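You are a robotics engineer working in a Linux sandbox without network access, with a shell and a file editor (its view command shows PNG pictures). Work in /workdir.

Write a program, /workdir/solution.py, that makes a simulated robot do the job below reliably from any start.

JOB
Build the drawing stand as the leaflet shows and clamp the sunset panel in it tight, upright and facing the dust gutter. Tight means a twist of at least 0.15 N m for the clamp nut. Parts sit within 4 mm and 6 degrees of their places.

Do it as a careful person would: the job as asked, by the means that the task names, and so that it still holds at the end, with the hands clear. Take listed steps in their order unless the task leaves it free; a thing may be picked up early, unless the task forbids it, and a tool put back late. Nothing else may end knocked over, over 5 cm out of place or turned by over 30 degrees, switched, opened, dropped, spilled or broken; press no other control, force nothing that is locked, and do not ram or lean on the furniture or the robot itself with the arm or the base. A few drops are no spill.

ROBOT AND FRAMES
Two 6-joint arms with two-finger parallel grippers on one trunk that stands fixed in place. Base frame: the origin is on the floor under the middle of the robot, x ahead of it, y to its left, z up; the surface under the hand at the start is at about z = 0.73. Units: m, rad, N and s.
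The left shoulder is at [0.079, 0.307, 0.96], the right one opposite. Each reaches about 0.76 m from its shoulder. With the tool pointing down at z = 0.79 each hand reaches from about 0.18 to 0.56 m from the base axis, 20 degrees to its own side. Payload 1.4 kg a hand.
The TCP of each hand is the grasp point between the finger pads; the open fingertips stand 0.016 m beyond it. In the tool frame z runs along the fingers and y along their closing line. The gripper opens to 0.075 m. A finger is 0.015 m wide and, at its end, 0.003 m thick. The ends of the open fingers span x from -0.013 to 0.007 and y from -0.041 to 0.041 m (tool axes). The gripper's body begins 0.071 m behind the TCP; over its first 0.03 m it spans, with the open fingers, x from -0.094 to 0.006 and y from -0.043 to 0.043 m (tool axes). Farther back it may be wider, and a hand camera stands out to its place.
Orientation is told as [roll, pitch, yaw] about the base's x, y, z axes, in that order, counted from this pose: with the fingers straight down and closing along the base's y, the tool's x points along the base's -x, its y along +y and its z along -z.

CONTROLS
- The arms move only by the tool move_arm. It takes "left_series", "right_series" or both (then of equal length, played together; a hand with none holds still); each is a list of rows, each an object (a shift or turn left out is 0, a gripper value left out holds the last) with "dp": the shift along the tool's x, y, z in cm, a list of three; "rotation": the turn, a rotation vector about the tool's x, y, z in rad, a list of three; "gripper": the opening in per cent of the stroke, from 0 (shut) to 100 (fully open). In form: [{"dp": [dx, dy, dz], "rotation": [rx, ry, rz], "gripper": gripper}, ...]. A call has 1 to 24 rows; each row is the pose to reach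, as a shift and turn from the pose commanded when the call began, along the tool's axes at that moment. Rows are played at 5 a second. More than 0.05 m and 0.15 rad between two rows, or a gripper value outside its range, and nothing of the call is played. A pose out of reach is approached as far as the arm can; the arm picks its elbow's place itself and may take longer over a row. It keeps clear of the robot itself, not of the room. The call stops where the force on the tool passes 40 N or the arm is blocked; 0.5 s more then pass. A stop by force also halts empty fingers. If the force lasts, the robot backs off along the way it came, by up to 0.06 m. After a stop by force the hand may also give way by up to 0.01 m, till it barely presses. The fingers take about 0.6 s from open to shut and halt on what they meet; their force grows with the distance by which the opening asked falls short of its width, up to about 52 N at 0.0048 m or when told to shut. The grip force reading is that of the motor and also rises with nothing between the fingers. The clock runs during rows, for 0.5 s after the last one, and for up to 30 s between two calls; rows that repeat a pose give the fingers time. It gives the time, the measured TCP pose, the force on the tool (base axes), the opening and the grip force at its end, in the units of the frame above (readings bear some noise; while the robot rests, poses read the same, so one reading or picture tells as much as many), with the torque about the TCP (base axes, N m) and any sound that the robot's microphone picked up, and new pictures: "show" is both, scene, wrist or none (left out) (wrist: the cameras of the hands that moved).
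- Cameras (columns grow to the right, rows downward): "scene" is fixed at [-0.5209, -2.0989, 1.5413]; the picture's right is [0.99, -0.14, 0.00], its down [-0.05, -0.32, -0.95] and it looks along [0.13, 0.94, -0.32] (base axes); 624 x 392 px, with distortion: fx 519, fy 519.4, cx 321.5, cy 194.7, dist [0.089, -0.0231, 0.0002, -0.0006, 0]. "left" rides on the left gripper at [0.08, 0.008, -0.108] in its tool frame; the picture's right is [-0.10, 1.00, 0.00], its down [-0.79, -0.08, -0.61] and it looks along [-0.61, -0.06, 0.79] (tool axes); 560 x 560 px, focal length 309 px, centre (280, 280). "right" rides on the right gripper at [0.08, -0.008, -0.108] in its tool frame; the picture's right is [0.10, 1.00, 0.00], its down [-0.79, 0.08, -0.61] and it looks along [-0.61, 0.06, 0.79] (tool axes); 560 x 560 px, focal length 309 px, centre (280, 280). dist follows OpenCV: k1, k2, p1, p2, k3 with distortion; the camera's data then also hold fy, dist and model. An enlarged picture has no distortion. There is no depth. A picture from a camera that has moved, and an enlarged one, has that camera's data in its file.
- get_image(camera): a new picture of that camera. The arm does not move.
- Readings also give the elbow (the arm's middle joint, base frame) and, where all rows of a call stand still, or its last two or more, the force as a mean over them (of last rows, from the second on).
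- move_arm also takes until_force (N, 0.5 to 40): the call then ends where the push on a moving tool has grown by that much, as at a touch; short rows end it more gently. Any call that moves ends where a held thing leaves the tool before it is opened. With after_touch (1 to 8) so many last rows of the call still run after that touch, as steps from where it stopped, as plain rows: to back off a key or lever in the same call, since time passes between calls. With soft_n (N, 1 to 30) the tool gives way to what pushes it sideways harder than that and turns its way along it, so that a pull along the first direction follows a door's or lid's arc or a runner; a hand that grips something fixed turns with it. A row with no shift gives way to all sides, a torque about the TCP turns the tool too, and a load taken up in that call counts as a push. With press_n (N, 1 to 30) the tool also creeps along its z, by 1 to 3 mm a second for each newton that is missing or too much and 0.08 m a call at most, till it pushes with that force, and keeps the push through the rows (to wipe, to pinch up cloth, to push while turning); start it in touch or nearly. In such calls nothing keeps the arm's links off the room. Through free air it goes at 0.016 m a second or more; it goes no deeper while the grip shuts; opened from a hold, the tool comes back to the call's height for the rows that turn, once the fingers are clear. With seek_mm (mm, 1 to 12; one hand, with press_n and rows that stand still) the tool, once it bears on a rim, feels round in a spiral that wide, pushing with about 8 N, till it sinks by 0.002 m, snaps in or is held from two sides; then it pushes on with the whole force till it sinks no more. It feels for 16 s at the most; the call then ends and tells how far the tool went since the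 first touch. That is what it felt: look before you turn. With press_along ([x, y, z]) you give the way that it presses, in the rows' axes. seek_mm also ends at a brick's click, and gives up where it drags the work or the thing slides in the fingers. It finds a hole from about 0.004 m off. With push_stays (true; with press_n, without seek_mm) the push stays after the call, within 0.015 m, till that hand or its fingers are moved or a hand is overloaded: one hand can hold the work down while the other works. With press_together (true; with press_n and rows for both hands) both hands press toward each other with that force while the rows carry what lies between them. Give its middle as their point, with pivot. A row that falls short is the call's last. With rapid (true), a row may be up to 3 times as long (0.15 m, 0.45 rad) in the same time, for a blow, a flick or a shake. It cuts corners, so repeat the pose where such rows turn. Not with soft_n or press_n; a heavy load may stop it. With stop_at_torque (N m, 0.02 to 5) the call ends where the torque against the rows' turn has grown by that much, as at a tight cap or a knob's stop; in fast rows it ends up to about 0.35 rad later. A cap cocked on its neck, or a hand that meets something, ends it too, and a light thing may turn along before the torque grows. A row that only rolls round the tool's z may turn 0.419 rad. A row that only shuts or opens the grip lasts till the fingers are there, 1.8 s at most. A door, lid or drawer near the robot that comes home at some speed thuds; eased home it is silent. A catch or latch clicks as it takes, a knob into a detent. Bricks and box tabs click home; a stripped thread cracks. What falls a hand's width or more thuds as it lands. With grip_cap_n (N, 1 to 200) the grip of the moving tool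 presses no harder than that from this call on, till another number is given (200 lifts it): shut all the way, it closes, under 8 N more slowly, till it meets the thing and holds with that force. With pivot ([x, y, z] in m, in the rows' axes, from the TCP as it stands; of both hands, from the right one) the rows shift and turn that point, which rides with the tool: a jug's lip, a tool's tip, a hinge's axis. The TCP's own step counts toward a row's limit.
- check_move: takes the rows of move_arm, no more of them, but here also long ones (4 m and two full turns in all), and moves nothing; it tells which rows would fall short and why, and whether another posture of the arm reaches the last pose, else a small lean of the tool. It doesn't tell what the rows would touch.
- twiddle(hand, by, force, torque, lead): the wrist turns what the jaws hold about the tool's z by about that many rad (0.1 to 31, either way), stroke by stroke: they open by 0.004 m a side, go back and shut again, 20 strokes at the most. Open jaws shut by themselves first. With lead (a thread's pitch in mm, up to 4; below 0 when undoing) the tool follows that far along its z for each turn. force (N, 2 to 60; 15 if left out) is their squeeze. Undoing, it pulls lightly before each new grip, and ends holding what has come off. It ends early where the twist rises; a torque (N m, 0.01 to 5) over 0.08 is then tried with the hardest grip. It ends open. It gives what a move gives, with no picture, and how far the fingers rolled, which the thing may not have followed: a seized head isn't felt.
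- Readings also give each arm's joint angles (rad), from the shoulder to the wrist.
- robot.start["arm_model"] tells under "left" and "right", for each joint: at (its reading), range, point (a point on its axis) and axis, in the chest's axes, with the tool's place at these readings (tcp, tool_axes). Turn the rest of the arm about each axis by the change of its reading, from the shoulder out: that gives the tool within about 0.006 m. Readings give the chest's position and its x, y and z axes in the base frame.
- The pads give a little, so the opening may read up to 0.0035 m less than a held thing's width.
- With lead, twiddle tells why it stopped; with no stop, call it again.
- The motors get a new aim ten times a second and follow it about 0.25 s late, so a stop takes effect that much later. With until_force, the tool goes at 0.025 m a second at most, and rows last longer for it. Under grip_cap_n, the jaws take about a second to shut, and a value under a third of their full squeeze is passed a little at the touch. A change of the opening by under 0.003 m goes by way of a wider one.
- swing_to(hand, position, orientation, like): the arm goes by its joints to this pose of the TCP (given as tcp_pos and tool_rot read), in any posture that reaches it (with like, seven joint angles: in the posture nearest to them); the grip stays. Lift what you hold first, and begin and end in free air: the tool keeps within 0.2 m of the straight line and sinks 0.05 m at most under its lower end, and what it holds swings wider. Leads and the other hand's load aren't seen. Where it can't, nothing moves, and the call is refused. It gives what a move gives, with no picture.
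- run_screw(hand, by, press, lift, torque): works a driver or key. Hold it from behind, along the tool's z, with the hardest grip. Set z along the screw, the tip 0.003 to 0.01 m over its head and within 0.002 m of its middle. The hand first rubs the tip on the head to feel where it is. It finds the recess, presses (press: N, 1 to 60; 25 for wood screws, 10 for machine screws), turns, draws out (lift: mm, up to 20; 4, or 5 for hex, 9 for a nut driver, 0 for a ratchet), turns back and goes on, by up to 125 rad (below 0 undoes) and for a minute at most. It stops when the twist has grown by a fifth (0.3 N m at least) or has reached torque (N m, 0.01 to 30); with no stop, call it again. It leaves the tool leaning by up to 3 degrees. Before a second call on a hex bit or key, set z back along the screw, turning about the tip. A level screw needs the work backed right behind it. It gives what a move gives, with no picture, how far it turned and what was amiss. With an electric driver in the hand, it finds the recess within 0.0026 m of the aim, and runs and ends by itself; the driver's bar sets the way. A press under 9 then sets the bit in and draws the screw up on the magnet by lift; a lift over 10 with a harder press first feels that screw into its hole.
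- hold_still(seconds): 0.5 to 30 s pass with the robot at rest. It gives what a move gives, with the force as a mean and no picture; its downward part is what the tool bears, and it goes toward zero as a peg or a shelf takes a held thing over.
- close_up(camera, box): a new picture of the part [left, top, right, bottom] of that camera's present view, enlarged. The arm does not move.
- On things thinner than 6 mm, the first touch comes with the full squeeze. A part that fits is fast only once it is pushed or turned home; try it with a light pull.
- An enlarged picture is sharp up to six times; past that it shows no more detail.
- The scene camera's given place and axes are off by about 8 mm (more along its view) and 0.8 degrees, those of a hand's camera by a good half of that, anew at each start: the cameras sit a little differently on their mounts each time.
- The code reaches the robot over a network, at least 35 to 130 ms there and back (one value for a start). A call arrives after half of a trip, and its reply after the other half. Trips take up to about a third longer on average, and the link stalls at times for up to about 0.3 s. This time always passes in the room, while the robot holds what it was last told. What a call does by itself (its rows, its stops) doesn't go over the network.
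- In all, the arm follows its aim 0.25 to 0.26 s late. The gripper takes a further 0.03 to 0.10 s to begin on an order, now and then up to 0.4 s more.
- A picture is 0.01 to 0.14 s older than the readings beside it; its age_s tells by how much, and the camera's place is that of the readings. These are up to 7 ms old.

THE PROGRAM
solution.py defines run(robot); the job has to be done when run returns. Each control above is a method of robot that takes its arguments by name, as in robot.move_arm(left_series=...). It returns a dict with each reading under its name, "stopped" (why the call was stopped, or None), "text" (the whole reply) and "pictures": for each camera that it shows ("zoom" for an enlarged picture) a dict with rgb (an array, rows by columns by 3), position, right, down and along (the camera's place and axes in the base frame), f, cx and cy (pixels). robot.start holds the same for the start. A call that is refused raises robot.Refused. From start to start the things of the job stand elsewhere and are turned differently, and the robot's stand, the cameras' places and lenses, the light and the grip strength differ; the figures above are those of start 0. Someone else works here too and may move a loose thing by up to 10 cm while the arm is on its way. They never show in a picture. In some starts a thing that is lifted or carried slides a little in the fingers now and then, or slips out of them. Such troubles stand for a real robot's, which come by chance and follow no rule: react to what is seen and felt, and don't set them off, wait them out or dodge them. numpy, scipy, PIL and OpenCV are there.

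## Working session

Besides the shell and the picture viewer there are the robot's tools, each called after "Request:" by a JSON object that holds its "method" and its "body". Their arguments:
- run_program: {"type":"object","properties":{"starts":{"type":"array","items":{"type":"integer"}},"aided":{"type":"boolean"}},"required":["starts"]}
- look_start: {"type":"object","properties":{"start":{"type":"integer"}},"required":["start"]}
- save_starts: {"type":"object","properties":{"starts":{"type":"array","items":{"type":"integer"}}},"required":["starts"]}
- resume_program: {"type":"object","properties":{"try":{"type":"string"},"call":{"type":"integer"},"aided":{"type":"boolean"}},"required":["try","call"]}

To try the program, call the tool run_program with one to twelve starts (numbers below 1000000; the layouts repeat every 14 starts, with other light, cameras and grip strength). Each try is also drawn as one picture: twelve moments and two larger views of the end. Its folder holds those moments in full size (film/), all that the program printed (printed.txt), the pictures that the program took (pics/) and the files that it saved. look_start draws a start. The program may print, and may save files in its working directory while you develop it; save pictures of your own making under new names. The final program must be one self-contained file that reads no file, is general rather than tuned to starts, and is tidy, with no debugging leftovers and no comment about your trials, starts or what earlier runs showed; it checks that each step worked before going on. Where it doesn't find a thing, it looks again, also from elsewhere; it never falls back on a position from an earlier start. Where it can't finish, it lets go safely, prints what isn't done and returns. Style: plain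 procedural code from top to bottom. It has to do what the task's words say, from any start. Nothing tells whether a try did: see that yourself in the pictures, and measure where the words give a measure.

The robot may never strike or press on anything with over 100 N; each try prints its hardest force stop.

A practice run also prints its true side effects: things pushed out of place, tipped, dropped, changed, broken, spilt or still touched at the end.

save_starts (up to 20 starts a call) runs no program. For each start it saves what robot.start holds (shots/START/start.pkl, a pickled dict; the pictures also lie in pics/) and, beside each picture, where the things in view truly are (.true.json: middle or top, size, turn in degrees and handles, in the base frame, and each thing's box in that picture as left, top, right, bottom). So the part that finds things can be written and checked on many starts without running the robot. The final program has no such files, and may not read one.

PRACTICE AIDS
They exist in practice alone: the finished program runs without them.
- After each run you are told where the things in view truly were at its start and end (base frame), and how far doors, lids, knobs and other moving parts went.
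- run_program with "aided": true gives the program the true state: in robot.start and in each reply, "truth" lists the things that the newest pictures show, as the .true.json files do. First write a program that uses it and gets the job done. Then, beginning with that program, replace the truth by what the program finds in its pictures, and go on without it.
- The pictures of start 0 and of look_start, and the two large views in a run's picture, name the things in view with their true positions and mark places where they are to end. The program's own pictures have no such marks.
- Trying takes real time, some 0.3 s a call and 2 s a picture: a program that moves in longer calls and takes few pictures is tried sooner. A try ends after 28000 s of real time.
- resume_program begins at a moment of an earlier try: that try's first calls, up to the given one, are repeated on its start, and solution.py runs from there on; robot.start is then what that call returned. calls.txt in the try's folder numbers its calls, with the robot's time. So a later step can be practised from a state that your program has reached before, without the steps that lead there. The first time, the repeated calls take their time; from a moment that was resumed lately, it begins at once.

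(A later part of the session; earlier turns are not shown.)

```bash
cd /workdir; cat src/p6z*.py src/p7_*.py
```

```text
# ---------------------------------------------------------------- finding things

WORK_AREA = np.array([[0.17, 0.8], [-0.7, 0.62]])
# Colour bands: from and to which share of a thing's height, and there the least and the most of its tints
# over those of the surroundings. The panel shows blue sea below and purple sky above.
WOOD = [(0.14, 0.86, (0.3, 0.1), (2.5, 1.3))]
COLOURS = {"gutter": [(0.14, 0.86, (-0.8, -0.8), (0.05, -0.04))], "nut": [(0.14, 0.86, (0.3, 0.45), (5, 5))],
           "board": [(0.14, 0.86, (-0.5, -0.5), (0.5, 0.5))],
           "panel": [(0.3, 0.38, (-2, -2), (-0.1, 0)), (0.8, 0.95, (-0.25, -0.7), (0.45, -0.02))]}
# Things that are set out with their front towards the worker: the least cosine of their turn away from that.
FACING = {"board": 0.9, "panel": 0.0}
# Wood shows its edges best, and a thing that is known no longer misleads the search for the next.
SEARCH_ORDER = ("base", "board", "ledge", "post 1", "post 2", "rail", "block", "panel", "clamp", "gutter", "nut")
# Postures of the left arm that show the table; the right arm takes their mirror images.
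SURVEY = np.array([[-0.7, -0.15, -0.05, 1.42, 0, -0.5], [-0.3, 0.35, -0.15, 1.25, -0.15, 1.3],
                   [-0.35, 0.28, 0.08, 0.7, -0.7, 0.7], [-0.55, 0.4, -0.7, 1.42, 0.15, -0.4],
                   [0.2, 0.35, -0.65, 1.42, 0, 0.1], [0.3, -0.2, 0.15, 1.42, 0, 0]])
# Turns that change a thing's looks only a little.
LOOKALIKES = {"clamp": (PI / 2, PI, -PI / 2), "ledge": (PI,)}


def rested(w, thing, poses):
    """Poses on the table, raised where they lie on the drawing board and tilted where they lie across its edge."""
    board = w.things["board"]
    if board.pose is None:
        return poses if thing is board else shift(z=0.008) @ poses
    local = inv(board.pose) @ poses
    outward = np.array([[0, -1, 0], [1, 0, 0], [-1, 0, 0]])
    beyond = corners(thing, local) @ outward.T - [0, 0.37, 0.37]
    side = beyond.mean(1).argmax(1)
    beyond = beyond[np.arange(len(poses)), :, side]
    near, far, step = beyond.min(1), beyond.max(1), BOARD_Z - TABLE_Z
    angle = np.where((near < 0) & (near + far > 0), np.arctan2(step, far), 0)
    edge = frame(outward[side] * [0.37, 0, 0])
    tilt = twist(np.c_[0 * local[:, :3, 3], angle[:, None] * np.cross([0, 0, 1], outward[side])])
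    return board.pose @ shift(z=step * (near < 0)) @ edge @ tilt @ inv(edge) @ local


def plain_edges(form, lying):
    """The edge samples of a shape in a resting pose that can be seen from most sides."""
    eyes = inv(turn(Z, np.arange(8) * PI / 4 + 0.3) @ shift(0.4, 0, 0.5)) @ lying
    hidden = [hidden_by(apply(T, form.edges[:, :3]), T, form.boxes, -0.0001) for T in eyes]
    return form.edges[(np.mean(hidden, 0) < 0.3) & (form.edges[:, 6] == 0)]


def pose_distance(thing, A, B):
    """About how far the ends of a thing lie apart in two poses, minding that it may be symmetric."""
    lever = np.r_[np.ptp(thing.shape.bounds, axis=1) / 2, 1]
    return np.min([norm((A - B @ same) * lever, axis=(-1, -2)) for same in SYMMETRIES[thing.kind]], 0)


def mark_open_ground(w, view):
    """Note the pixels of a view that show the work area and nothing known yet, and the edge pixels among them."""
    camera, board = camera_pose(view.hand), w.things["board"]
    blockers = sight_blockers(w, view.hand, board) + ([] if board.pose is None else [(inv(camera) @ board.pose, NEIGHBOURS)])
    grid = np.stack(np.meshgrid(*[np.arange(3.5, view.size, 8)] * 2), -1)
    spots = on_level(view, camera, grid.reshape(-1, 2), BOARD_Z)
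    free = in_sight(view, apply(inv(camera), spots), blockers) & (box_distance(spots[:, :2], WORK_AREA[None]) < 0.15)
    view.free = cv2.resize(free.reshape(grid.shape[:2]).astype(np.uint8), (view.size, view.size)) > 0
    view.free_edges = view.edge_pixels[view.free[pixel_of(view, view.edge_pixels[:, 0])]]


def on_level(view, camera, uv, height):
    """Where the rays through picture points come down to this height."""
    rays = np.insert((uv - view.centre) / view.f, 2, 1, -1) @ camera[:3, :3].T
    return camera[:3, 3] + rays * (camera[2, 3] - height) / np.maximum(-rays[..., 2:], 0.01)


def edge_support(view, camera, edges, poses, blur):
    """How well edge samples, at each of these poses in the room, lie on edges that run their way and not across it."""
    uv, normals = edge_normals(view, inv(camera) @ poses, edges[:, :3], edges[:, 3:6])
    pixels, sector = pixel_of(view, uv), sector_of(normals)
    seen = (abs(uv - view.size / 2) < view.size / 2 - 2).all(-1) & view.free[pixels]
    along, across = (1 / (1 + (view.distance[(k % DIRECTIONS, *pixels)] / (4 * blur)) ** 2) for k in (sector, sector + DIRECTIONS // 2))
    return ((along - 0.35 * across) * seen).sum(-1) / (seen.sum(-1) + 0.25 * len(edges))


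def possible(w, thing, places):
    """Which of these places on the table can be the thing's. The nuts beside the other kit belong to that."""
    allowed = (box_distance(places[:, :2, 3], WORK_AREA[None]) < 0) & (places[:, 0, 1] > FACING.get(thing.kind, -2))
    if thing.kind == "nut" and is_known(w.things["board"]):
        allowed &= apply(inv(w.things["board"].pose), places[:, :3, 3])[:, 0] > -0.3
    return allowed


def guesses(w, view, thing, lying, count):
    """Likely resting poses of a thing in one view, with their support.

    Edge samples of the thing are laid on edge pixels at random, and the best of these poses are improved.
    """
    camera, edges = camera_pose(view.hand), plain_edges(thing.shape, lying)
    points, along = apply(lying, edges[:, :3]), edges[:, 3:6] @ lying[:3, :3].T
    sample = w.random.choice(np.flatnonzero(abs(along[:, 2]) < 0.3), count)
    heights = points[sample, 2, None, None] + (TABLE_Z if thing.kind == "board" else BOARD_Z - 0.003)
    spots = on_level(view, camera, w.random.choice(view.free_edges, count), heights)
    way = spots[:, 1] - spots[:, 0]
    yaw = np.arctan2(way[:, 1], way[:, 0]) - np.arctan2(along[sample, 1], along[sample, 0]) + PI * w.random.integers(2, size=count)
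    places = shift(*spots[:, 0, :2].T, TABLE_Z) @ turn(Z, yaw) @ shift(*-points[sample, :2].T)
    places = places[possible(w, thing, places)]
    size = norm(np.ptp(thing.shape.bounds, axis=1))
    for blur, keep, samples in ((4, 30, 36), (3, 14, 50), (2, 6, 70), (1.5, 3, 100)):
        if len(places) == 0:
            return []
        poses = rested(w, thing, places @ lying)
        support = edge_support(view, camera, w.random.permutation(edges)[:samples], poses, blur)
        ranked, best = np.argsort(-support)[:400], []
        while len(ranked) and len(best) < keep:
            best.append(ranked[0])
            ranked = ranked[pose_distance(thing, poses[ranked], poses[ranked[0]]) > 0.012]
        x, y, swing = w.random.normal(size=(3, 40, len(best))) * np.linspace(0, 1.5 * blur * MM, 40)[:, None]
        places = (places[best] @ shift(x, y) @ turn(Z, 2 * swing / size)).reshape(-1, 4, 4)
    return list(zip(support[best], poses[best]))


def colour_fits(w, view, thing, T):
    """Whether a thing at T has the right colours in a view."""
    blockers, bounds, verdicts = sight_blockers(w, view.hand, thing), thing.shape.bounds, []
    for bottom, top, low, high in COLOURS.get(thing.kind, WOOD):
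        inside = bounds[:, 0] + w.random.uniform([0.14, 0.14, bottom], [0.86, 0.86, top], (80, 3)) * np.ptp(bounds, axis=1)
        points = apply(inv(camera_pose(view.hand)) @ T, inside)
        points = points[in_sight(view, points, blockers)]
        if len(points) >= 8:
            colours = tints(view.picture["rgb"][pixel_of(view, project(view, points))]) - view.tint
            verdicts.append(((colours > low) & (colours < high)).all(1).mean() > 0.4)
    return any(verdicts) and all(verdicts)


def evidence(w, thing, views):
    """Follow a guess through the views, the first being the one that it came from. Tells how well they bear it out."""
    total, coloured = 0, []
    for view in views:
        recall(w, view.postures)
        fit = fit_thing(w, view, thing)
        if fit and fit.count >= 25:
            total += witness(thing, fit)
            if fit.share > 0.55 and fit.support > 0.25 and fit.surprise < 30:
                learn(w, fit.G, fit.change, fit.information)
                coloured.append(colour_fits(w, view, thing, place_of(thing)))
        if total <= 0 or not coloured:
            return 0
    inside = moved_balls(place_of(thing), thing_balls(thing))
    if thing.kind != "board" and gap_to(inside, solids(w, [thing.name, "board", "panel", "block"])[2:]) < -0.006:
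        total /= 3
    return total * min(2 * np.mean(coloured), 1)


def find(w, thing, views, least):
    """Search the views for a thing that rests on the table or the board. Gives the weight of the evidence.

    If no place has more for it than `least`, all stays as it was.
    """
    unchanged = snapshot(w)
    thing.pose, thing.carrier, found, tried = None, None, [], []
    before, postures, block = snapshot(w), [hand.joints for hand in w.hands], w.things["block"]
    for view in views:
        recall(w, view.postures)
        mark_open_ground(w, view)
        likely = guesses(w, view, thing, RESTING.get(thing.kind, np.eye(4)), 3000) if len(view.free_edges) else []
        if thing.kind == "panel" and is_known(block):
            slotted = block.pose @ SYMMETRIES["block"] @ RESTING["panel"] @ turn(X, w.random.uniform(-0.06, 0.06))
            likely += [(0.9, T) for T in slotted[possible(w, thing, slotted)]]
        found += [(support, T, view) for support, T in likely if colour_fits(w, view, thing, T)]
    doubt, tilt = 0.008 if known(w) else 0.04, 0.001 if thing.kind in ("board", "block") else 0.06

    def try_out(T, view):
        roll_back(w, before)
        assume(w, thing, None, T, [doubt, doubt, 0.05 * tilt + 0.0003, tilt, tilt, 0.06])
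        weight = evidence(w, thing, sorted(views, key=lambda v: (v is not view, v.hand is not view.hand)))
        tried.append(SimpleNamespace(weight=weight, state=snapshot(w), guess=T, view=view, pose=thing.pose))

    for _, T, view in sorted(found, key=lambda guess: -guess[0]):
        if len(tried) < 10 and sum(pose_distance(thing, T, trial.guess) < 0.015 for trial in tried) < 2:
            try_out(T, view)
    best = max(tried, key=lambda trial: trial.weight, default=None)
    if best and thing.kind in LOOKALIKES:
        for angle in LOOKALIKES[thing.kind]:
            try_out(best.pose @ turn(Z, angle), best.view)
        best = max(tried, key=lambda trial: trial.weight)
    better = best is not None and best.weight > least
    roll_back(w, best.state if better else unchanged)
    recall(w, postures)
    return best.weight if better else None


def look_around(w, spread):
    """Pictures of the whole work area from above all that stands on it, each with the fits of the known things."""
    for hand in w.hands:
        park(w, other_hand(w, hand))
        for posture in [] if held_by(w, hand) else SURVEY * [hand.side, 1, 1, 1, hand.side, hand.side]:
            options = posture + w.random.normal(size=(40, 6)) * np.linspace(spread, 0.35, 40)[:, None]
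            options = np.clip(options, JOINT_LOW + 0.11, JOINT_HIGH - 0.11)
            balls = arm_balls(hand, options, STROKE)
            above = ((balls[..., 2] - balls[..., 3] > 0.94) & (balls[..., 0] < 0.55)).all(1)
            for joints in options[above & (clearance(w, hand, options) > 0.02)][:1]:
                travel(w, hand, joints, STROKE)
                view = take_view(w, hand)
                if not hand.sees_fingers:
                    hand.sees_fingers = follow_fingers(w, view)
                view.fits = follow_things(w, view)
                yield view


def survey(w):
    """Look round, from new places each time, until every loose thing has been seen where it is."""
    unsure = [w.things[name] for name in SEARCH_ORDER if w.things[name].carrier is None]
    for spread in (0.05 * bool(known(w)), 0.2, 0.2, 0.3):
        views = list(look_around(w, spread))
        weights = {t.name: sum(witness(t, v.fits[t.name]) for v in views if t.name in v.fits) for t in unsure}
        for thing in unsure + unsure:
            if weights[thing.name] < 0.8:
                weights[thing.name] = find(w, thing, views, max(weights[thing.name] + 0.1, 0.3)) or weights[thing.name]
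        unsure = [thing for thing in unsure if weights[thing.name] < 0.3 or thing.trust < 0]
        if not unsure:
            return
    missing = [thing.name for thing in unsure if thing.trust <= 0]
    if missing:
        raise Failed("cannot find the " + " and the ".join(missing))


# ---------------------------------------------------------------- taking things and putting them down

def grips_at(point, closing, width, depths, cost=0.0):
    """Tool poses in a thing's frame that pinch it at a point (mm), closing along a level direction, from all round."""
    about, depth, flip = (v.ravel() for v in np.meshgrid(np.radians(np.arange(0, 360, 5)), depths, (0, PI)))
    tools = frame(np.array(point) * MM) @ turn(Z, closing + flip) @ turn(Y, about) @ DOWN @ shift(z=(depth - 16) * MM)
    return [SimpleNamespace(tool=T, width=width * MM, cost=cost + 0.06 * (max(depths) - d)) for T, d in zip(tools, depth)]


def grip_table(grips, upright=0.6):
    """Grips as arrays. `upright` is the cost of a radian between the fingers and the thing's own downward direction."""
    tools = np.array([g.tool for g in grips])
    return SimpleNamespace(tools=tools, widths=np.array([g.width for g in grips]),
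                           costs=np.array([g.cost for g in grips]) + upright * np.arccos(np.clip(-tools[:, 2, 2], -1, 1)))


GRIPS = {
    "post": grip_table([g for s in (-1, 1) for g in grips_at((0, 0, 85 * s), PI / 2, 18, (6, 7), 0.6)
                        + [g for z in (64, 45, 25) for g in grips_at((0, 0, z * s), PI / 2, 26, (5, 7), z / 200)]], 0),
    "ledge": grip_table([g for x in (0, -15, 15, -30, 30, -44, 44) for g in grips_at((x, 0, 16), 0, 36, (5, 10), abs(x) / 100)]),
    "gutter": grip_table([g for x in (0, -25, 25, -55, 55) for g in grips_at((x, 0, 14), 0, 34, (4, 7), abs(x) / 60)]),
    "rail": grip_table([g for x in (0, -20, 20, -40, 40) for g in grips_at((x, 0, 14), 0, 22, (5, 10), abs(x) / 60)]
                       + [g for a in range(6) for g in grips_at((0, 0, 38), a * PI / 6, 5, (5, 10), 3)]),
    "panel": grip_table([g for x in (-80, 80) for z in (55, 70, 85, 100) for g in grips_at((x, 0, z), 0, 6, (5, 8))], 0),
    "clamp": grip_table([g for y in (0, -12, 12) for g in grips_at((0, y, 17), PI / 2, 50, (6, 10), abs(y) / 40)]
                        + [g for x in (0, -12, 12) for g in grips_at((x, 0, 15), 0, 53, (6, 10), abs(x) / 40)]),
    "nut": grip_table([g for a in range(12) for g in grips_at((0, 0, 9), a * PI / 12, 27, (4, 6))]),
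}
# The hand may come at a light thing askew (about the vertical, and leaning sideways): it turns as the fingers shut.
SKEWS = np.array(list(itertools.product((0, -0.15, 0.15, -0.3, 0.3, -0.45, 0.45), (0, -0.15, 0.15, -0.3, 0.3))))
PANEL_SKEWS = np.array([(s * swivel, 0) for swivel in np.arange(0, 0.66, 0.05) for s in (-1, 1)])
LET_GO = {"gutter": 0.007, "panel": 0.0}
IN_HAND = [0.002, 0.001, 0.002, 0.02, 0.04, 0.02]
NUDGED = [0.002, 0.002, 0.0002, 0.002, 0.002, 0.015]
JUST_PUT = [0.003, 0.003, 0.001, 0.01, 0.01, 0.03]


def backed_off(tools, distance):
    """The same tool poses, drawn back between straight up and along the fingers."""
    way = [0, 0, 1] - tools[..., :3, 2] - tools[..., 2:3, 1] * tools[..., :3, 1]
    return frame(distance * way / norm(way, axis=-1, keepdims=True).clip(0.1)) @ tools


def reach_cost(hand, *stages):
    """The cost of nearing a joint's limit, for tool poses given stage by stage; infinite where out of reach."""
    room = np.min([joints_for(hand, tools)[1] for tools in stages], 0)
    return np.where(room > 0.02, 6 * np.maximum(0.15 - room, 0), np.inf)


def touch_cost(w, hand, costs, openings, without, *stages):
    """Add to finite costs that of coming near anything with the open hand; infinite where it would touch."""
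    costs, around = costs.copy(), solids(w, without)
    fingers = len(finger_balls(0))
    for tools, opening in itertools.product(stages, np.unique(openings)):
        chosen = np.isfinite(costs) & (openings == opening)
        if chosen.any():
            balls = arm_balls(hand, joints_for(hand, tools[chosen])[0], min(opening, STROKE))
            arm_gap, finger_gap = gap_to(balls[:, :-fingers], around), gap_to(balls[:, -fingers:], around)
            costs[chosen] += np.where(np.minimum(arm_gap, finger_gap) > 0.0012, (130 * np.maximum(0.012 - arm_gap, 0)) ** 2, np.inf)
    return costs


def ways_to_take(w, hand, thing, T, chosen, skews):
    """For each chosen grip on a thing at T: the least cost of taking it so, the tool pose, and the opening."""
    grips = GRIPS[thing.kind]
    square = T @ grips.tools[chosen]
    ways = SimpleNamespace(costs=np.full(len(square), np.inf), tools=square.copy(), openings=np.zeros(len(square)))
    for swivel, lean in skews:
        if 4 * abs(swivel) + 6 * abs(lean) > ways.costs.min(initial=np.inf) + 0.7:
            continue
        tips = frame((square @ shift(z=0.01))[:, :3, 3])
        tools = shift(z=0.02 * abs(lean)) @ tips @ turn(Z, swivel) @ inv(tips) @ square
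        tools = tools @ shift(z=0.01) @ turn(X, lean) @ shift(z=-0.01)
        reach = grips.costs[chosen] + 4 * abs(swivel) + 6 * abs(lean) + reach_cost(hand, tools, backed_off(tools, 0.05))
        for play_room, extra in ((0.024, 0), (0.012, 0.5)):
            openings = grips.widths[chosen] * (1 + swivel ** 2) + play_room + 0.02 * abs(swivel)
            costs = np.where((reach + extra < ways.costs) & (tools[:, 2, 2] < 0), reach + extra, np.inf)
            costs = touch_cost(w, hand, costs, openings, (), tools, backed_off(tools, 0.02), backed_off(tools, 0.05))
            better = costs < ways.costs
            ways.costs[better], ways.tools[better], ways.openings[better] = costs[better], tools[better], openings[better]
    return ways


def cost_to_put(w, hand, thing, T, chosen, height):
    """The cost, for each chosen grip, of lowering a thing to T from this height and letting go.

    It is better if the hand's own camera has the thing's foot in view, and not from straight above.
    """
    grips = GRIPS[thing.kind]
    tools = T @ grips.tools[chosen]
    stages = tools, shift(z=height) @ tools, backed_off(tools, 0.03)
    cameras = tools @ hand.mount
    sight = [*T[:2, 3], corners(thing, T)[:, 2].min()] - cameras[:, :3, 3]
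    sight /= norm(sight, axis=1)[:, None]
    blind = ((sight * cameras[:, :3, 2]).sum(1) < 0.79) | (sight[:, 2] < -0.95)
    openings = grips.widths[chosen] + LET_GO.get(thing.kind, 0.012)
    return touch_cost(w, hand, reach_cost(hand, *stages) + 0.4 * blind, openings, [thing.name], *stages)


def outline_gap(thing, poses, T, bounds):
    """How far, seen from above, a thing at each of these poses stays from a box at T."""
    ours = corners(thing, poses)[..., :2]
    theirs = apply(T, np.array(list(itertools.product(*bounds))))[:, :2]
    axes = np.concatenate([poses[:, :2, :3], np.broadcast_to(T[:2, :3], (len(poses), 2, 3))], 2) + 1e-9
    axes = axes / norm(axes, axis=1, keepdims=True)
    a, b = ours @ axes, theirs @ axes
    return np.maximum(a.min(1) - b.max(1), b.min(1) - a.max(1)).max(1)


def free_room(w, thing, poses):
    """How far, seen from above, a thing at each of these poses stays from all other things."""
    around = [(place_of(t), t.shape.bounds) for t in known(w) if t is not thing and t.kind != "board"]
    around += [(place_of(w.things["board"]), box) for box in NEIGHBOURS]
    return np.min([outline_gap(thing, poses, *other) for other in around], 0)


def resting_places(w, thing):
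    """Poses in which a thing can lie flat on the table or on the board, clear of the others and of the building site."""
    board, base = w.things["board"], w.things["base"]
    x, y, yaw = (v.ravel() for v in np.meshgrid(np.arange(0.25, 0.54, 0.035), np.arange(-0.54, 0.5, 0.045), np.arange(12) * PI / 6))
    poses = shift(x, y, TABLE_Z) @ turn(Z, yaw) @ RESTING.get(thing.kind, np.eye(4))
    on_board = apply(inv(place_of(board)), corners(thing, poses))
    on_board = ((abs(on_board[..., 0]) < 0.36) & (on_board[..., 1] > 0.01)).all(1)
    poses[on_board, 2, 3] += BOARD_Z - TABLE_Z
    flat = on_board | (outline_gap(thing, poses, place_of(board), board.shape.bounds) > 0.012)
    room = np.minimum(free_room(w, thing, poses), outline_gap(thing, poses, building_site(w), base.shape.bounds) - 0.01)
    return poses[flat & (room > 0.025)]


def best_move(takes, put_costs, chosen, goal):
    """The cheapest pairing of taking and putting, given both for each hand."""
    moves = []
    for (hand, ways), costs, indices in zip(takes, put_costs, chosen):
        if len(indices):
            k = np.argmin(ways.costs[indices] + costs)
            grip = indices[k]
            moves.append(SimpleNamespace(hand=hand, grip=grip, tool=ways.tools[grip], opening=ways.openings[grip],
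                                         cost=ways.costs[grip] + costs[k], goal=goal))
    return min(moves, key=lambda move: move.cost, default=SimpleNamespace(cost=np.inf))


def plan_move(w, thing, goal=None, height=0.03):
    """How to bring a thing to a goal: at once (`final`) or by way of a resting place.

    Without a goal, the thing is only put out of the way. The rail may be fetched by its stud, but not fitted so.
    """
    grips = GRIPS[thing.kind]
    skews = PANEL_SKEWS if thing.kind == "panel" else SKEWS
    takes = [(hand, ways_to_take(w, hand, thing, place_of(thing), slice(None), skews)) for hand in w.hands]
    takeable = [np.flatnonzero(np.isfinite(ways.costs)) for _, ways in takes]
    best, final_costs = SimpleNamespace(cost=np.inf), np.full((2, len(grips.costs)), np.inf)
    fitting = np.flatnonzero(grips.widths > grips.widths.max() / 2)
    for symmetry in [] if goal is None else SYMMETRIES[thing.kind]:
        costs = [cost_to_put(w, hand, thing, goal @ symmetry, fitting, height) for hand in w.hands]
        final_costs[:, fitting] = np.minimum(final_costs[:, fitting], costs)
        best = min(best, best_move(takes, costs, [fitting] * 2, goal @ symmetry), key=lambda move: move.cost)
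    best.final = True
    if best.cost < (np.inf if thing.kind == "panel" else 2.5):
        return best
    if thing.kind == "panel":
        raise Failed("no hand can bring the panel from where it is to the stand")
    places = resting_places(w, thing)
    takeable = [indices[np.argsort(ways.costs[indices])[:40]] for indices, (_, ways) in zip(takeable, takes)]
    onward = [np.argsort(costs + grips.costs)[:min(30, np.isfinite(costs).sum())] for costs in final_costs]

    def rough(choices, costs):
        by_hand = [reach_cost(hand, places[:, None] @ grips.tools[k[::3]]) + c[k[::3]]
                   for hand, k, c in zip(w.hands, choices, costs)]
        return np.concatenate(by_hand, 1).min(1, initial=20)

    distance = norm(places[:, :2, 3] - (place_of(thing) if goal is None else goal)[:2, 3], axis=1)
    guess = distance + 2 * rough(takeable, [ways.costs for _, ways in takes]) + rough(onward, final_costs + grips.costs)
    for k in np.argsort(guess + w.random.random(len(guess)) * 0.3)[:25]:
        costs = [cost_to_put(w, hand, thing, places[k], indices, 0.04) for hand, indices in zip(w.hands, takeable)]
        move = best_move(takes, costs, takeable, places[k])
        later = [ways_to_take(w, hand, thing, places[k], indices, SKEWS[:1]).costs + costs[indices]
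                 for hand, indices, costs in zip(w.hands, onward, final_costs)]
        move.cost, move.final = move.cost + 1.5 + distance[k] + np.concatenate(later).min(initial=20), False
        best = min(best, move, key=lambda m: m.cost)
    if not np.isfinite(best.cost):
        raise Failed(f"no hand can take the {thing.name} where it lies")
    return best


def drawn_into_reach(hand, T, grip):
    """The posture that grips the panel squarely once its side edge has been drawn round as little as is needed."""
    hinge = frame((T @ shift(-grip[0, 3]))[:3, 3])
    tools = hinge @ turn(Z, 0.6 * PANEL_SKEWS[:, 0]) @ inv(hinge) @ T @ grip
    costs = reach_cost(hand, tools, backed_off(tools, 0.05)) + 15 * abs(PANEL_SKEWS[:, 0])
    if not np.isfinite(costs.min()):
        raise Failed("the panel is too far away")
    return postures_for(hand, tools[costs.argmin()])


def take(w, thing, move):
    """Close a hand on a thing as planned, looking on the way, and lift it."""
    hand, grips = move.hand, GRIPS[thing.kind]
    aim = inv(place_of(thing)) @ move.tool
    park(w, other_hand(w, hand))
    travel(w, hand, postures_for(hand, backed_off(move.tool, 0.05)), STROKE)
    for distance in (0.02, 0):
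        add_doubt(w, thing, NUDGED)
        if not look(w, hand, thing):
            raise Failed(f"the {thing.name} is not where it was")
        glide(w, hand, backed_off(place_of(thing) @ aim, distance), 0.008, distance == 0, move.opening)
    if thing.kind == "panel":
        go_through(w, hand, [drawn_into_reach(hand, place_of(thing), grips.tools[move.grip])], 0.004, True, 0.022)
    set_grip(w, hand, 0)
    if abs(hand.width - grips.widths[move.grip] + 0.001) > 0.004:
        glide(w, hand, backed_off(tool_pose(hand), 0.04), 0.005, opening=move.opening)
        raise Failed(f"the fingers missed the {thing.name}")
    assume(w, thing, hand, tool_pose(hand) @ inv(grips.tools[move.grip]), IN_HAND, tool_pose(hand))
    thing.grip = move.grip
    glide(w, hand, backed_off(tool_pose(hand), 0.05), 0.01)
    if not look(w, hand, thing):
        loosen(w, thing, 0.5)


def let_go(w, thing, carrier, T, doubt, back=0.04):
    hand = thing.carrier
    assume(w, thing, carrier, T, doubt)
    set_grip(w, hand, hand.width + LET_GO.get(thing.kind, 0.012) + 0.001)
    glide(w, hand, backed_off(tool_pose(hand), back), 0.01)


def put_down(w, thing, goal):
    hand = thing.carrier
    travel(w, hand, postures_for(hand, shift(z=0.035) @ goal @ inv(thing.pose)))
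    look(w, hand, thing)
    glide(w, hand, shift(z=0.001) @ goal @ inv(thing.pose), 0.006)
    let_go(w, thing, None, goal, JUST_PUT)
    look(w, hand, thing)


def put_aside(w, thing):
    """Lay a held thing on the nearest free place that its grip allows."""
    hand, places = thing.carrier, resting_places(w, thing)
    costs = reach_cost(hand, places @ inv(thing.pose)) + norm(places[:, :3, 3] - middle(thing), axis=1)
    for place in places[np.argsort(costs)[:60]]:
        if np.isfinite(cost_to_put(w, hand, thing, place, [thing.grip], 0.04)[0]):
            put_down(w, thing, place)
            return
    raise Failed(f"there is no place to lay the {thing.name} down")
```

```bash
cd /workdir; cat src/p8_*.py src/p9_*.py
```

```text
# ---------------------------------------------------------------- the stand

def building_site(w):
    """On the table before the drawing board, the gutter's recess towards the robot: there the hands reach every step."""
    board = place_of(w.things["board"])
    edge = board[:3, 3] + board[:3, 0] * (-0.1 - board[1, 3]) / board[1, 0]
    return shift(min(edge[0] - 0.072, 0.325), -0.1, TABLE_Z) @ turn(Z, heading(board))


def peg_grip(base_pose, peg, yaw, tilt):
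    """Tool poses that pinch one of the base's pegs (-1 or 1) with the fingertips."""
    spot = base_pose @ shift(0.08 * peg, 0.005, 0.0375)
    return spot @ turn(Z, yaw) @ turn(Y, -tilt) @ DOWN @ shift(-0.001 - 0.003 * tilt, 0, -0.0105)


def on_site(w):
    base, board = w.things["base"], w.things["board"]
    off = untwist(inv(building_site(w)) @ base.pose)
    return norm(off[:2]) < 0.02 and abs(off[5]) < 0.12 and outline_gap(base, base.pose[None], board.pose, board.shape.bounds) > 0


def carry_way(w, A, B):
    """The base's poses as it is lifted at A, carried no higher than the other parts demand, and lowered at B."""
    balls, around = thing_balls(w.things["base"]), solids(w, ["base"])
    balls[:, 2] = np.minimum(balls[:, 2], 0.03)
    for height in (0.757, 0.78, 0.8):
        over = [shift(*T[:2, 3], height) @ turn(Z, heading(T)) for T in (A, B)]
        if gap_to(moved_balls(between(*over, 30), balls), around).min() > 0.012:
            return np.array([A, over[0], *between(*over, 5), B])
    return None


def plan_carry(w, start, goal):
    """How to carry the base: the way, the cost, and for each hand its peg, its yaws along the way and its tilt."""
    best, way = SimpleNamespace(cost=np.inf), carry_way(w, start, goal)
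    yaw, roll, tilt = (v.ravel() for v in np.meshgrid(np.arange(18) * PI / 9, (-1.2, -0.6, 0, 0.6, 1.2), (0, 0.25, 0.5, 0.7)))
    yaws = yaw + np.array([0, 0, 0.2, 0.4, 0.6, 0.8, 1, 1])[:, None] * roll
    for left_peg in (-1, 1):
        if way is None or (way[:, 1, 0] * left_peg).min() < -0.45:
            continue
        options = []
        for hand in w.hands:
            tools = peg_grip(way[:, None], left_peg * hand.side, yaws, tilt)
            costs = reach_cost(hand, *tools, shift(z=0.03) @ tools[0], shift(z=0.04) @ tools[-1]) + 0.3 * abs(roll) + 1.5 * tilt
            costs = touch_cost(w, hand, costs, np.full(len(costs), 0.02), ["base"], *tools[[0, 1, 3, 5, 7]])
            cheapest = np.argsort(costs)[:25]
            balls = arm_balls(hand, joints_for(hand, tools[:, cheapest])[0], 0)[..., :-len(finger_balls(0)), :]
            options.append((cheapest, costs[cheapest], balls))
        (lefts, left_costs, left_balls), (rights, right_costs, right_balls) = options
        gap = np.min([gap_between(a[:, None], b) for a, b in zip(left_balls, right_balls)], 0)
        total = left_costs[:, None] + right_costs + np.where(gap > ARMS_GAP, 60 * np.maximum(0.04 - gap, 0), np.inf)
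        i, j = np.unravel_index(total.argmin(), total.shape)
        cost = total[i, j] + 15 * (way[1, 2, 3] - TABLE_Z)
        if cost < best.cost:
            holds = [(left_peg * hand.side, yaws[:, k], tilt[k]) for hand, k in zip(w.hands, (lefts[i], rights[j]))]
            best = SimpleNamespace(cost=cost, way=way, holds=holds)
    return best


def plan_base_move(w):
    """The carry to the building site or, where the hands have to take a new hold, to a stop on the way there."""
    base, site = w.things["base"], building_site(w)
    best = plan_carry(w, base.pose, site)
    if best.cost < 3.5:
        return best
    x, y, yaw = (v.ravel() for v in np.meshgrid(np.arange(0.32, 0.45, 0.03), np.arange(-0.08, 0.1, 0.04), np.arange(24) * PI / 12))
    stops = rested(w, base, shift(x, y, TABLE_Z) @ turn(Z, yaw))
    turns = abs(wrap(yaw - [[heading(base.pose)], [heading(site)]]))
    order = np.argsort(10 * np.hypot(x - 0.33, y) + (turns ** 2).sum(0) + w.random.random(len(x)))
    for count, stop in enumerate(stops[order][free_room(w, base, stops[order]) > 0.012][:120]):
        if count > 12 and best.cost < 4 + 0.05 * count:
            break
        first = plan_carry(w, base.pose, stop)
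        if first.cost + 1 < best.cost:
            first.cost += 0.5 + plan_carry(w, stop, site).cost
            best = min(best, first, key=lambda carry: carry.cost)
    if not np.isfinite(best.cost):
        raise Failed("the hands cannot bring the base to the building site")
    return best


def move_both(w, poses, pace, opening=None):
    """Take both tools together, in straight pieces, through their lists of poses."""
    poses = [[aimed_pose(hand), *way] for hand, way in zip(w.hands, poses)]
    rows = [[], []]
    for k in range(1, len(poses[0])):
        steps = np.array([untwist(inv(way[k - 1]) @ way[k]) for way in poses])
        count = int(max(norm(steps[:, :3], axis=1).max(), norm(steps[:, 3:], axis=1).max() / 5) / pace) + 1
        for own, hand, way in zip(rows, w.hands, poses):
            own += list(postures_for(hand, between(way[k - 1], way[k], count)))
    return play(w, list(zip(w.hands, rows)), opening)


def carry_base(w, carry):
    """Pinch a peg of the base with each hand and carry it. If a peg slips out, put it down there and then."""
    base, goal = w.things["base"], carry.way[-1]

    def grips(way):
        return [peg_grip(way, peg, yaws, tilt) for peg, yaws, tilt in carry.holds]

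    for hand in w.hands:
        park(w, hand)
    for hand, tools in zip(w.hands, grips(base.pose)):
        travel(w, hand, postures_for(hand, shift(z=0.03) @ tools[0]), 0.03)
    add_doubt(w, base, NUDGED)
    if not all([look(w, hand, base) for hand in w.hands]):
        raise Failed("the base is not where it was")
    ways = grips(np.array([base.pose, *carry.way[1:-1], shift(z=0.001) @ goal]))
    stopped = move_both(w, [way[:1] for way in ways], 0.006) or move_both(w, [way[:1] for way in ways], 0.006, 0)
    for stage, pace in ((slice(1, 2), 0.008), (slice(2, -1), 0.015), (slice(-1, None), 0.006)):
        stopped = stopped or min(hand.width for hand in w.hands) < 0.001 or move_both(w, [way[stage] for way in ways], pace)
    tools = np.array([tool_pose(hand) for hand in w.hands])
    if stopped:
        tools[:, 2, 3] = np.minimum(tools[:, 2, 3], [way[0, 2, 3] + 0.006 for way in ways])
        move_both(w, tools[:, None], 0.004)
    move_both(w, [[aimed_pose(hand)] for hand in w.hands], 0.006, 0.03)
    move_both(w, shift(z=0.04) @ tools[:, None], 0.015)
    if stopped:
        goal = carry.way[norm(ways[0][:, :2, 3] - tools[0, :2, 3], axis=1).argmin()]
        assume(w, base, None, shift(*goal[:2, 3], BOARD_Z) @ turn(Z, heading(goal)), [0.02, 0.02, 0.005, 0.05, 0.05, 0.2])
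        raise Failed("the hands lost their hold on the base")
    assume(w, base, None, goal, [0.004, 0.004, 0.003, 0.04, 0.04, 0.04])
    if not any([look(w, hand, base) for hand in w.hands]):
        raise Failed("the base did not arrive")
    if on_site(w):
        flat = shift(*base.pose[:2, 3], TABLE_Z) @ turn(Z, heading(base.pose))
        assume(w, base, None, flat, [0.002, 0.002, 0.0005, 0.002, 0.002, 0.01])


def place_base(w):
    """One move towards having the base on the building site: a part out of its way, or the base itself."""
    base, site = w.things["base"], building_site(w)
    for thing in known(w):
        if thing.kind in GRIPS and outline_gap(base, site[None], place_of(thing), thing.shape.bounds) < 0.012:
            move = plan_move(w, thing)
            take(w, thing, move)
            put_down(w, thing, move.goal)
            return
    carry_base(w, plan_base_move(w))


# ---------------------------------------------------------------- fitting the parts

def joint(parent, seat, entry, corner=(0, 0), tilts=(0, 0), push=(0, 0, 1.5)):
    """A part's seat on its parent and how far above it the two first meet (mm).

    A part that goes into a sharp-edged hole leads with a corner (mm), tilted about x and y, and is pushed
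    into the hole's corner and down (N) before it is righted.
    """
    return SimpleNamespace(parent=parent, seat=frame(np.array(seat) * MM), entry=entry * MM,
                           corner=np.array(corner) * MM, tilts=np.array(tilts), push=np.array(push))


JOINTS = {"post 1": joint("base", (-70, 40, 105), 20, (9, 5), (0.2, 0.12), (1.6, 1.6, 3)),
          "post 2": joint("base", (70, 40, 105), 20, (9, 5), (0.2, 0.12), (1.6, 1.6, 3)),
          "ledge": joint("base", (0, 12, 30), 14),
          "gutter": joint("base", (0, -35, 25.5), 4.5, (100, 17), (0.12, 0.02), (1, 1, 1.5)),
          "rail": joint("base", (0, 40, 180), 20),
          "panel": joint("ledge", (0, 10, 8.5), 15.5, (0, 3), (0.15, 0), (0, 0.6, 1.5)),
          "clamp": joint("rail", (0, -7.6, 10), 25),
          "nut": joint("rail", (0, 0, 38), 9)}
# The way into a hole, row by row: inset from its corner (mm), height over its rim (mm), and the shares of
# the tilt, of the sideways push and of the downward push.
WAY_IN = np.array([np.interp(range(24), [0, 4, 9, 11, 19, 23], column) for column in
                   ([3, 3, 0, 0, 0, 0], [2.5, -2, -2.5, -2.5, -3, -4.5], [1, 1, 1, 1, 0, 0],
                    [0, 0, 0.8, 1, 1, 0], [0, 0.6, 1, 1, 1, 0.8])]).T
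HOME = 0.0022
SEATED = [0.0004, 0.0004, 0.0002, 0.003, 0.003, 0.006]


def parent_of(w, thing):
    return w.things[JOINTS[thing.name].parent]


def seat_of(w, thing):
    """Where the thing belongs in its parent's frame, turned (if it is symmetric) the way nearest to how it is now."""
    seats = JOINTS[thing.name].seat @ SYMMETRIES[thing.kind]
    return seats[norm(untwist(inv(place_of(thing)) @ place_of(parent_of(w, thing)) @ seats)[:, 3:], axis=1).argmin()]


def meeting_points(thing, seat):
    """Points, in the thing's frame, where it meets its parent."""
    if thing.kind in ("clamp", "nut"):
        return apply(inv(seat), JOINTS["nut"].seat[:3, 3] + 0.008 * np.array([[1, 0, 0], [-1, 0, 0]]))
    return corners(thing, np.eye(4))[np.argsort(corners(thing, seat)[:, 2])[:4]]


def seat_miss(w, thing, seat):
    """How far these points are from their places, in the parent's axes."""
    points = meeting_points(thing, seat)
    return apply(inv(place_of(parent_of(w, thing))) @ place_of(thing), points) - apply(seat, points)


def above_seat(w, thing, seat, height, front=0.0):
    """The tool pose that holds the thing this high above its seat."""
    return place_of(parent_of(w, thing)) @ shift(0, -front, height) @ seat @ inv(thing.pose)


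def mouth(thing):
    """The middle of where the thing first meets its parent, in the parent's frame."""
    fit = JOINTS[thing.name]
    return apply(fit.seat, meeting_points(thing, fit.seat)).mean(0) + [0, 0, fit.entry]


def look_from_both(w, hand, thing):
    """Look at the thing and its parent with the hand that fits it and, enlarged, with the other one."""
    parent = parent_of(w, thing)
    around = apply(place_of(parent), mouth(thing) + 0.06 * np.r_[np.eye(3), -np.eye(3)])
    return any([look(w, hand, thing, parent), look(w, other_hand(w, hand), thing, parent, zoom_on=np.r_[corners(thing), around])])


def way_in(w, thing, seat, signs):
    """Tool poses, the point that bears (tool frame) and the forces, to enter by the corner with these signs."""
    fit, parent = JOINTS[thing.name], place_of(parent_of(w, thing))
    inset, height, tilt, sideways, downward = WAY_IN.T[..., None]
    toward = signs * (fit.corner > 0)
    pivot = frame(mouth(thing) + [*signs * fit.corner, 0])
    steps = twist(np.c_[-inset * toward * [1.3, 1] * MM, height * MM, tilt * fit.tilts * [-signs[1], signs[0]], 0 * tilt])
    tools = parent @ pivot @ steps @ inv(pivot) @ shift(z=fit.entry) @ seat @ inv(thing.pose)
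    forces = (np.c_[sideways * toward, -downward] * fit.push) @ parent[:3, :3].T
    return tools, (inv(tools[-1]) @ parent @ pivot)[:3, 3], forces


def corners_to_try(w, thing, seat):
    """The signs of the hole's corners by which the arm can bring the thing in, the easiest first."""
    hand = thing.carrier
    signs = np.array([(1, -1), (-1, -1)] + [(1, 1), (-1, 1)] * (thing.kind == "post"))
    tools = np.array([way_in(w, thing, seat, s)[0][9] for s in signs])
    costs = reach_cost(hand, tools) + 0.01 * w.random.random(len(signs))
    costs = touch_cost(w, hand, costs, np.full(len(signs), hand.width), [thing.name], tools)
    return signs[np.argsort(costs)[:max(np.isfinite(costs).sum(), 1)]]


def bring_over_seat(w, thing, seat):
    hand, entry, parent = thing.carrier, JOINTS[thing.name].entry, parent_of(w, thing)
    front = 0.04 if thing.kind in ("ledge", "panel") else 0
    travel(w, hand, postures_for(hand, above_seat(w, thing, seat, entry + 0.018, front)))
    loosen(w, thing, 0.3)
    look(w, hand, thing)
    glide(w, hand, above_seat(w, thing, seat, entry + 0.01), 0.008, True)
    go_to_see(w, other_hand(w, hand), apply(place_of(parent), mouth(thing))[0], [thing, parent])
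    look_from_both(w, hand, thing)


def relax(w, hand):
    """Let the tool stay where its load holds it."""
    hand.aim = read_pose(w.reading, hand.name)
    play(w, [(hand, list(aimed_joints(hand) + 0.6 * SHAKE))])


def line_up(w, thing, seat, signs):
    """Look and correct until the thing hangs at the beginning of its way in."""
    hand = thing.carrier
    for _ in range(4):
        points = apply(thing.pose, meeting_points(thing, seat))
        settle(w, hand, way_in(w, thing, seat, signs)[0][0], points, 0.0008)
        loosen(w, thing, 0.04)
        seen = look_from_both(w, hand, thing)
        if seen and abs(apply(tool_pose(hand) - way_in(w, thing, seat, signs)[0][0], points)).max() < 0.0013:
            return
        if not seen:
            go_to_see(w, other_hand(w, hand), middle(thing), [thing, parent_of(w, thing)])
    if not seen:
        raise Failed(f"the pictures do not show the {thing.name} over its seat")


def slide_home(w, thing, seat):
    """Slide a part down in short steps until it stops. Gives the height that is left."""
    hand, parent = thing.carrier, place_of(parent_of(w, thing))
    point = apply(thing.pose, meeting_points(thing, seat)).mean(0)
    relax(w, hand)
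    while True:
        x, y, height = seat_miss(w, thing, seat).mean(0)
        heights = np.linspace(height, max(height - 0.005, min(height, 0) - 0.001), 5)
        tools = parent @ shift(0.8 * x, 0.8 * y, heights) @ seat @ inv(thing.pose)
        press_through(w, hand, bearing(hand, tools, point, np.array([0, 0, -1.5])))
        left = seat_miss(w, thing, seat)[:, 2].mean()
        say('slide', seat_miss(w, thing, seat).ravel() * 1e3)
        if heights[-1] < 0 or left > height - 0.0025:
            return left


def has_entered(w, thing, seat):
    miss = seat_miss(w, thing, seat)
    return miss[:, 2].mean() < JOINTS[thing.name].entry - 0.0012 and abs(miss[:, :2]).max() < 0.0035


def look_at_joint(w, thing):
    """Look again after a push, which may have shifted the thing in the fingers and the stand on the table."""
    loosen(w, thing, 0.15)
    add_doubt(w, w.things["base"], 0.5 * np.array(NUDGED))
    look_from_both(w, thing.carrier, thing)


def put_into_seat(w, thing, seat):
    hand, entry = thing.carrier, JOINTS[thing.name].entry
    for _, signs in zip(range(6), itertools.cycle(corners_to_try(w, thing, seat))):
        line_up(w, thing, seat, signs)
        press_through(w, hand, bearing(hand, *way_in(w, thing, seat, signs)))
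        say('lowered', signs, seat_miss(w, thing, seat).ravel() * 1e3)
        if not has_entered(w, thing, seat):
            look_at_joint(w, thing)
            say('stuck', seat_miss(w, thing, seat).ravel() * 1e3)
        for _ in range(3):
            if has_entered(w, thing, seat):
                slide_home(w, thing, seat)
                look_at_joint(w, thing)
                say('home', seat_miss(w, thing, seat).ravel() * 1e3)
                if seat_miss(w, thing, seat)[:, 2].max() < HOME:
                    return
        relax(w, hand)
        rise = max(entry - seat_miss(w, thing, seat)[:, 2].min(), 0) + 0.005
        press_through(w, hand, postures_for(hand, shift(z=np.linspace(0, rise, 8)) @ tool_pose(hand)))
    raise Failed(f"the {thing.name} does not go into its seat")


def fit_part(w, thing, seat):
    """Put a held part into its seat, let go, and see that it sits."""
    hand, parent = thing.carrier, parent_of(w, thing)
    bring_over_seat(w, thing, seat)
    put_into_seat(w, thing, seat)
    let_go(w, thing, parent, place_of(parent) @ seat, 4 * np.array(SEATED))
    add_doubt(w, w.things["base"], NUDGED)
    seen = look_from_both(w, hand, thing)
    say('released', seen, seat_miss(w, thing, seat).ravel() * 1e3)
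    if abs(seat_miss(w, thing, seat)).max() > 0.004 or thing.trust < 0:
        assume(w, thing, None, place_of(thing), JUST_PUT)
        raise Failed(f"the {thing.name} did not stay in its seat")
    lean = [1, 1, 1, 15, 15, 1] if thing.kind == "panel" else 1
    assume(w, thing, parent, place_of(parent) @ JOINTS[thing.name].seat, lean * np.array(SEATED), place_of(thing))


def add_part(w, thing):
    """One move towards having a part in its seat: to where it can be gripped better, or into the seat itself."""
    fit, parent = JOINTS[thing.name], place_of(parent_of(w, thing))
    if not is_hand(thing.carrier):
        move = plan_move(w, thing, parent @ fit.seat, fit.entry + 0.018)
        take(w, thing, move)
        if not move.final:
            put_down(w, thing, move.goal)
            return
        thing.seat = inv(parent) @ move.goal
    fit_part(w, thing, thing.seat)
```

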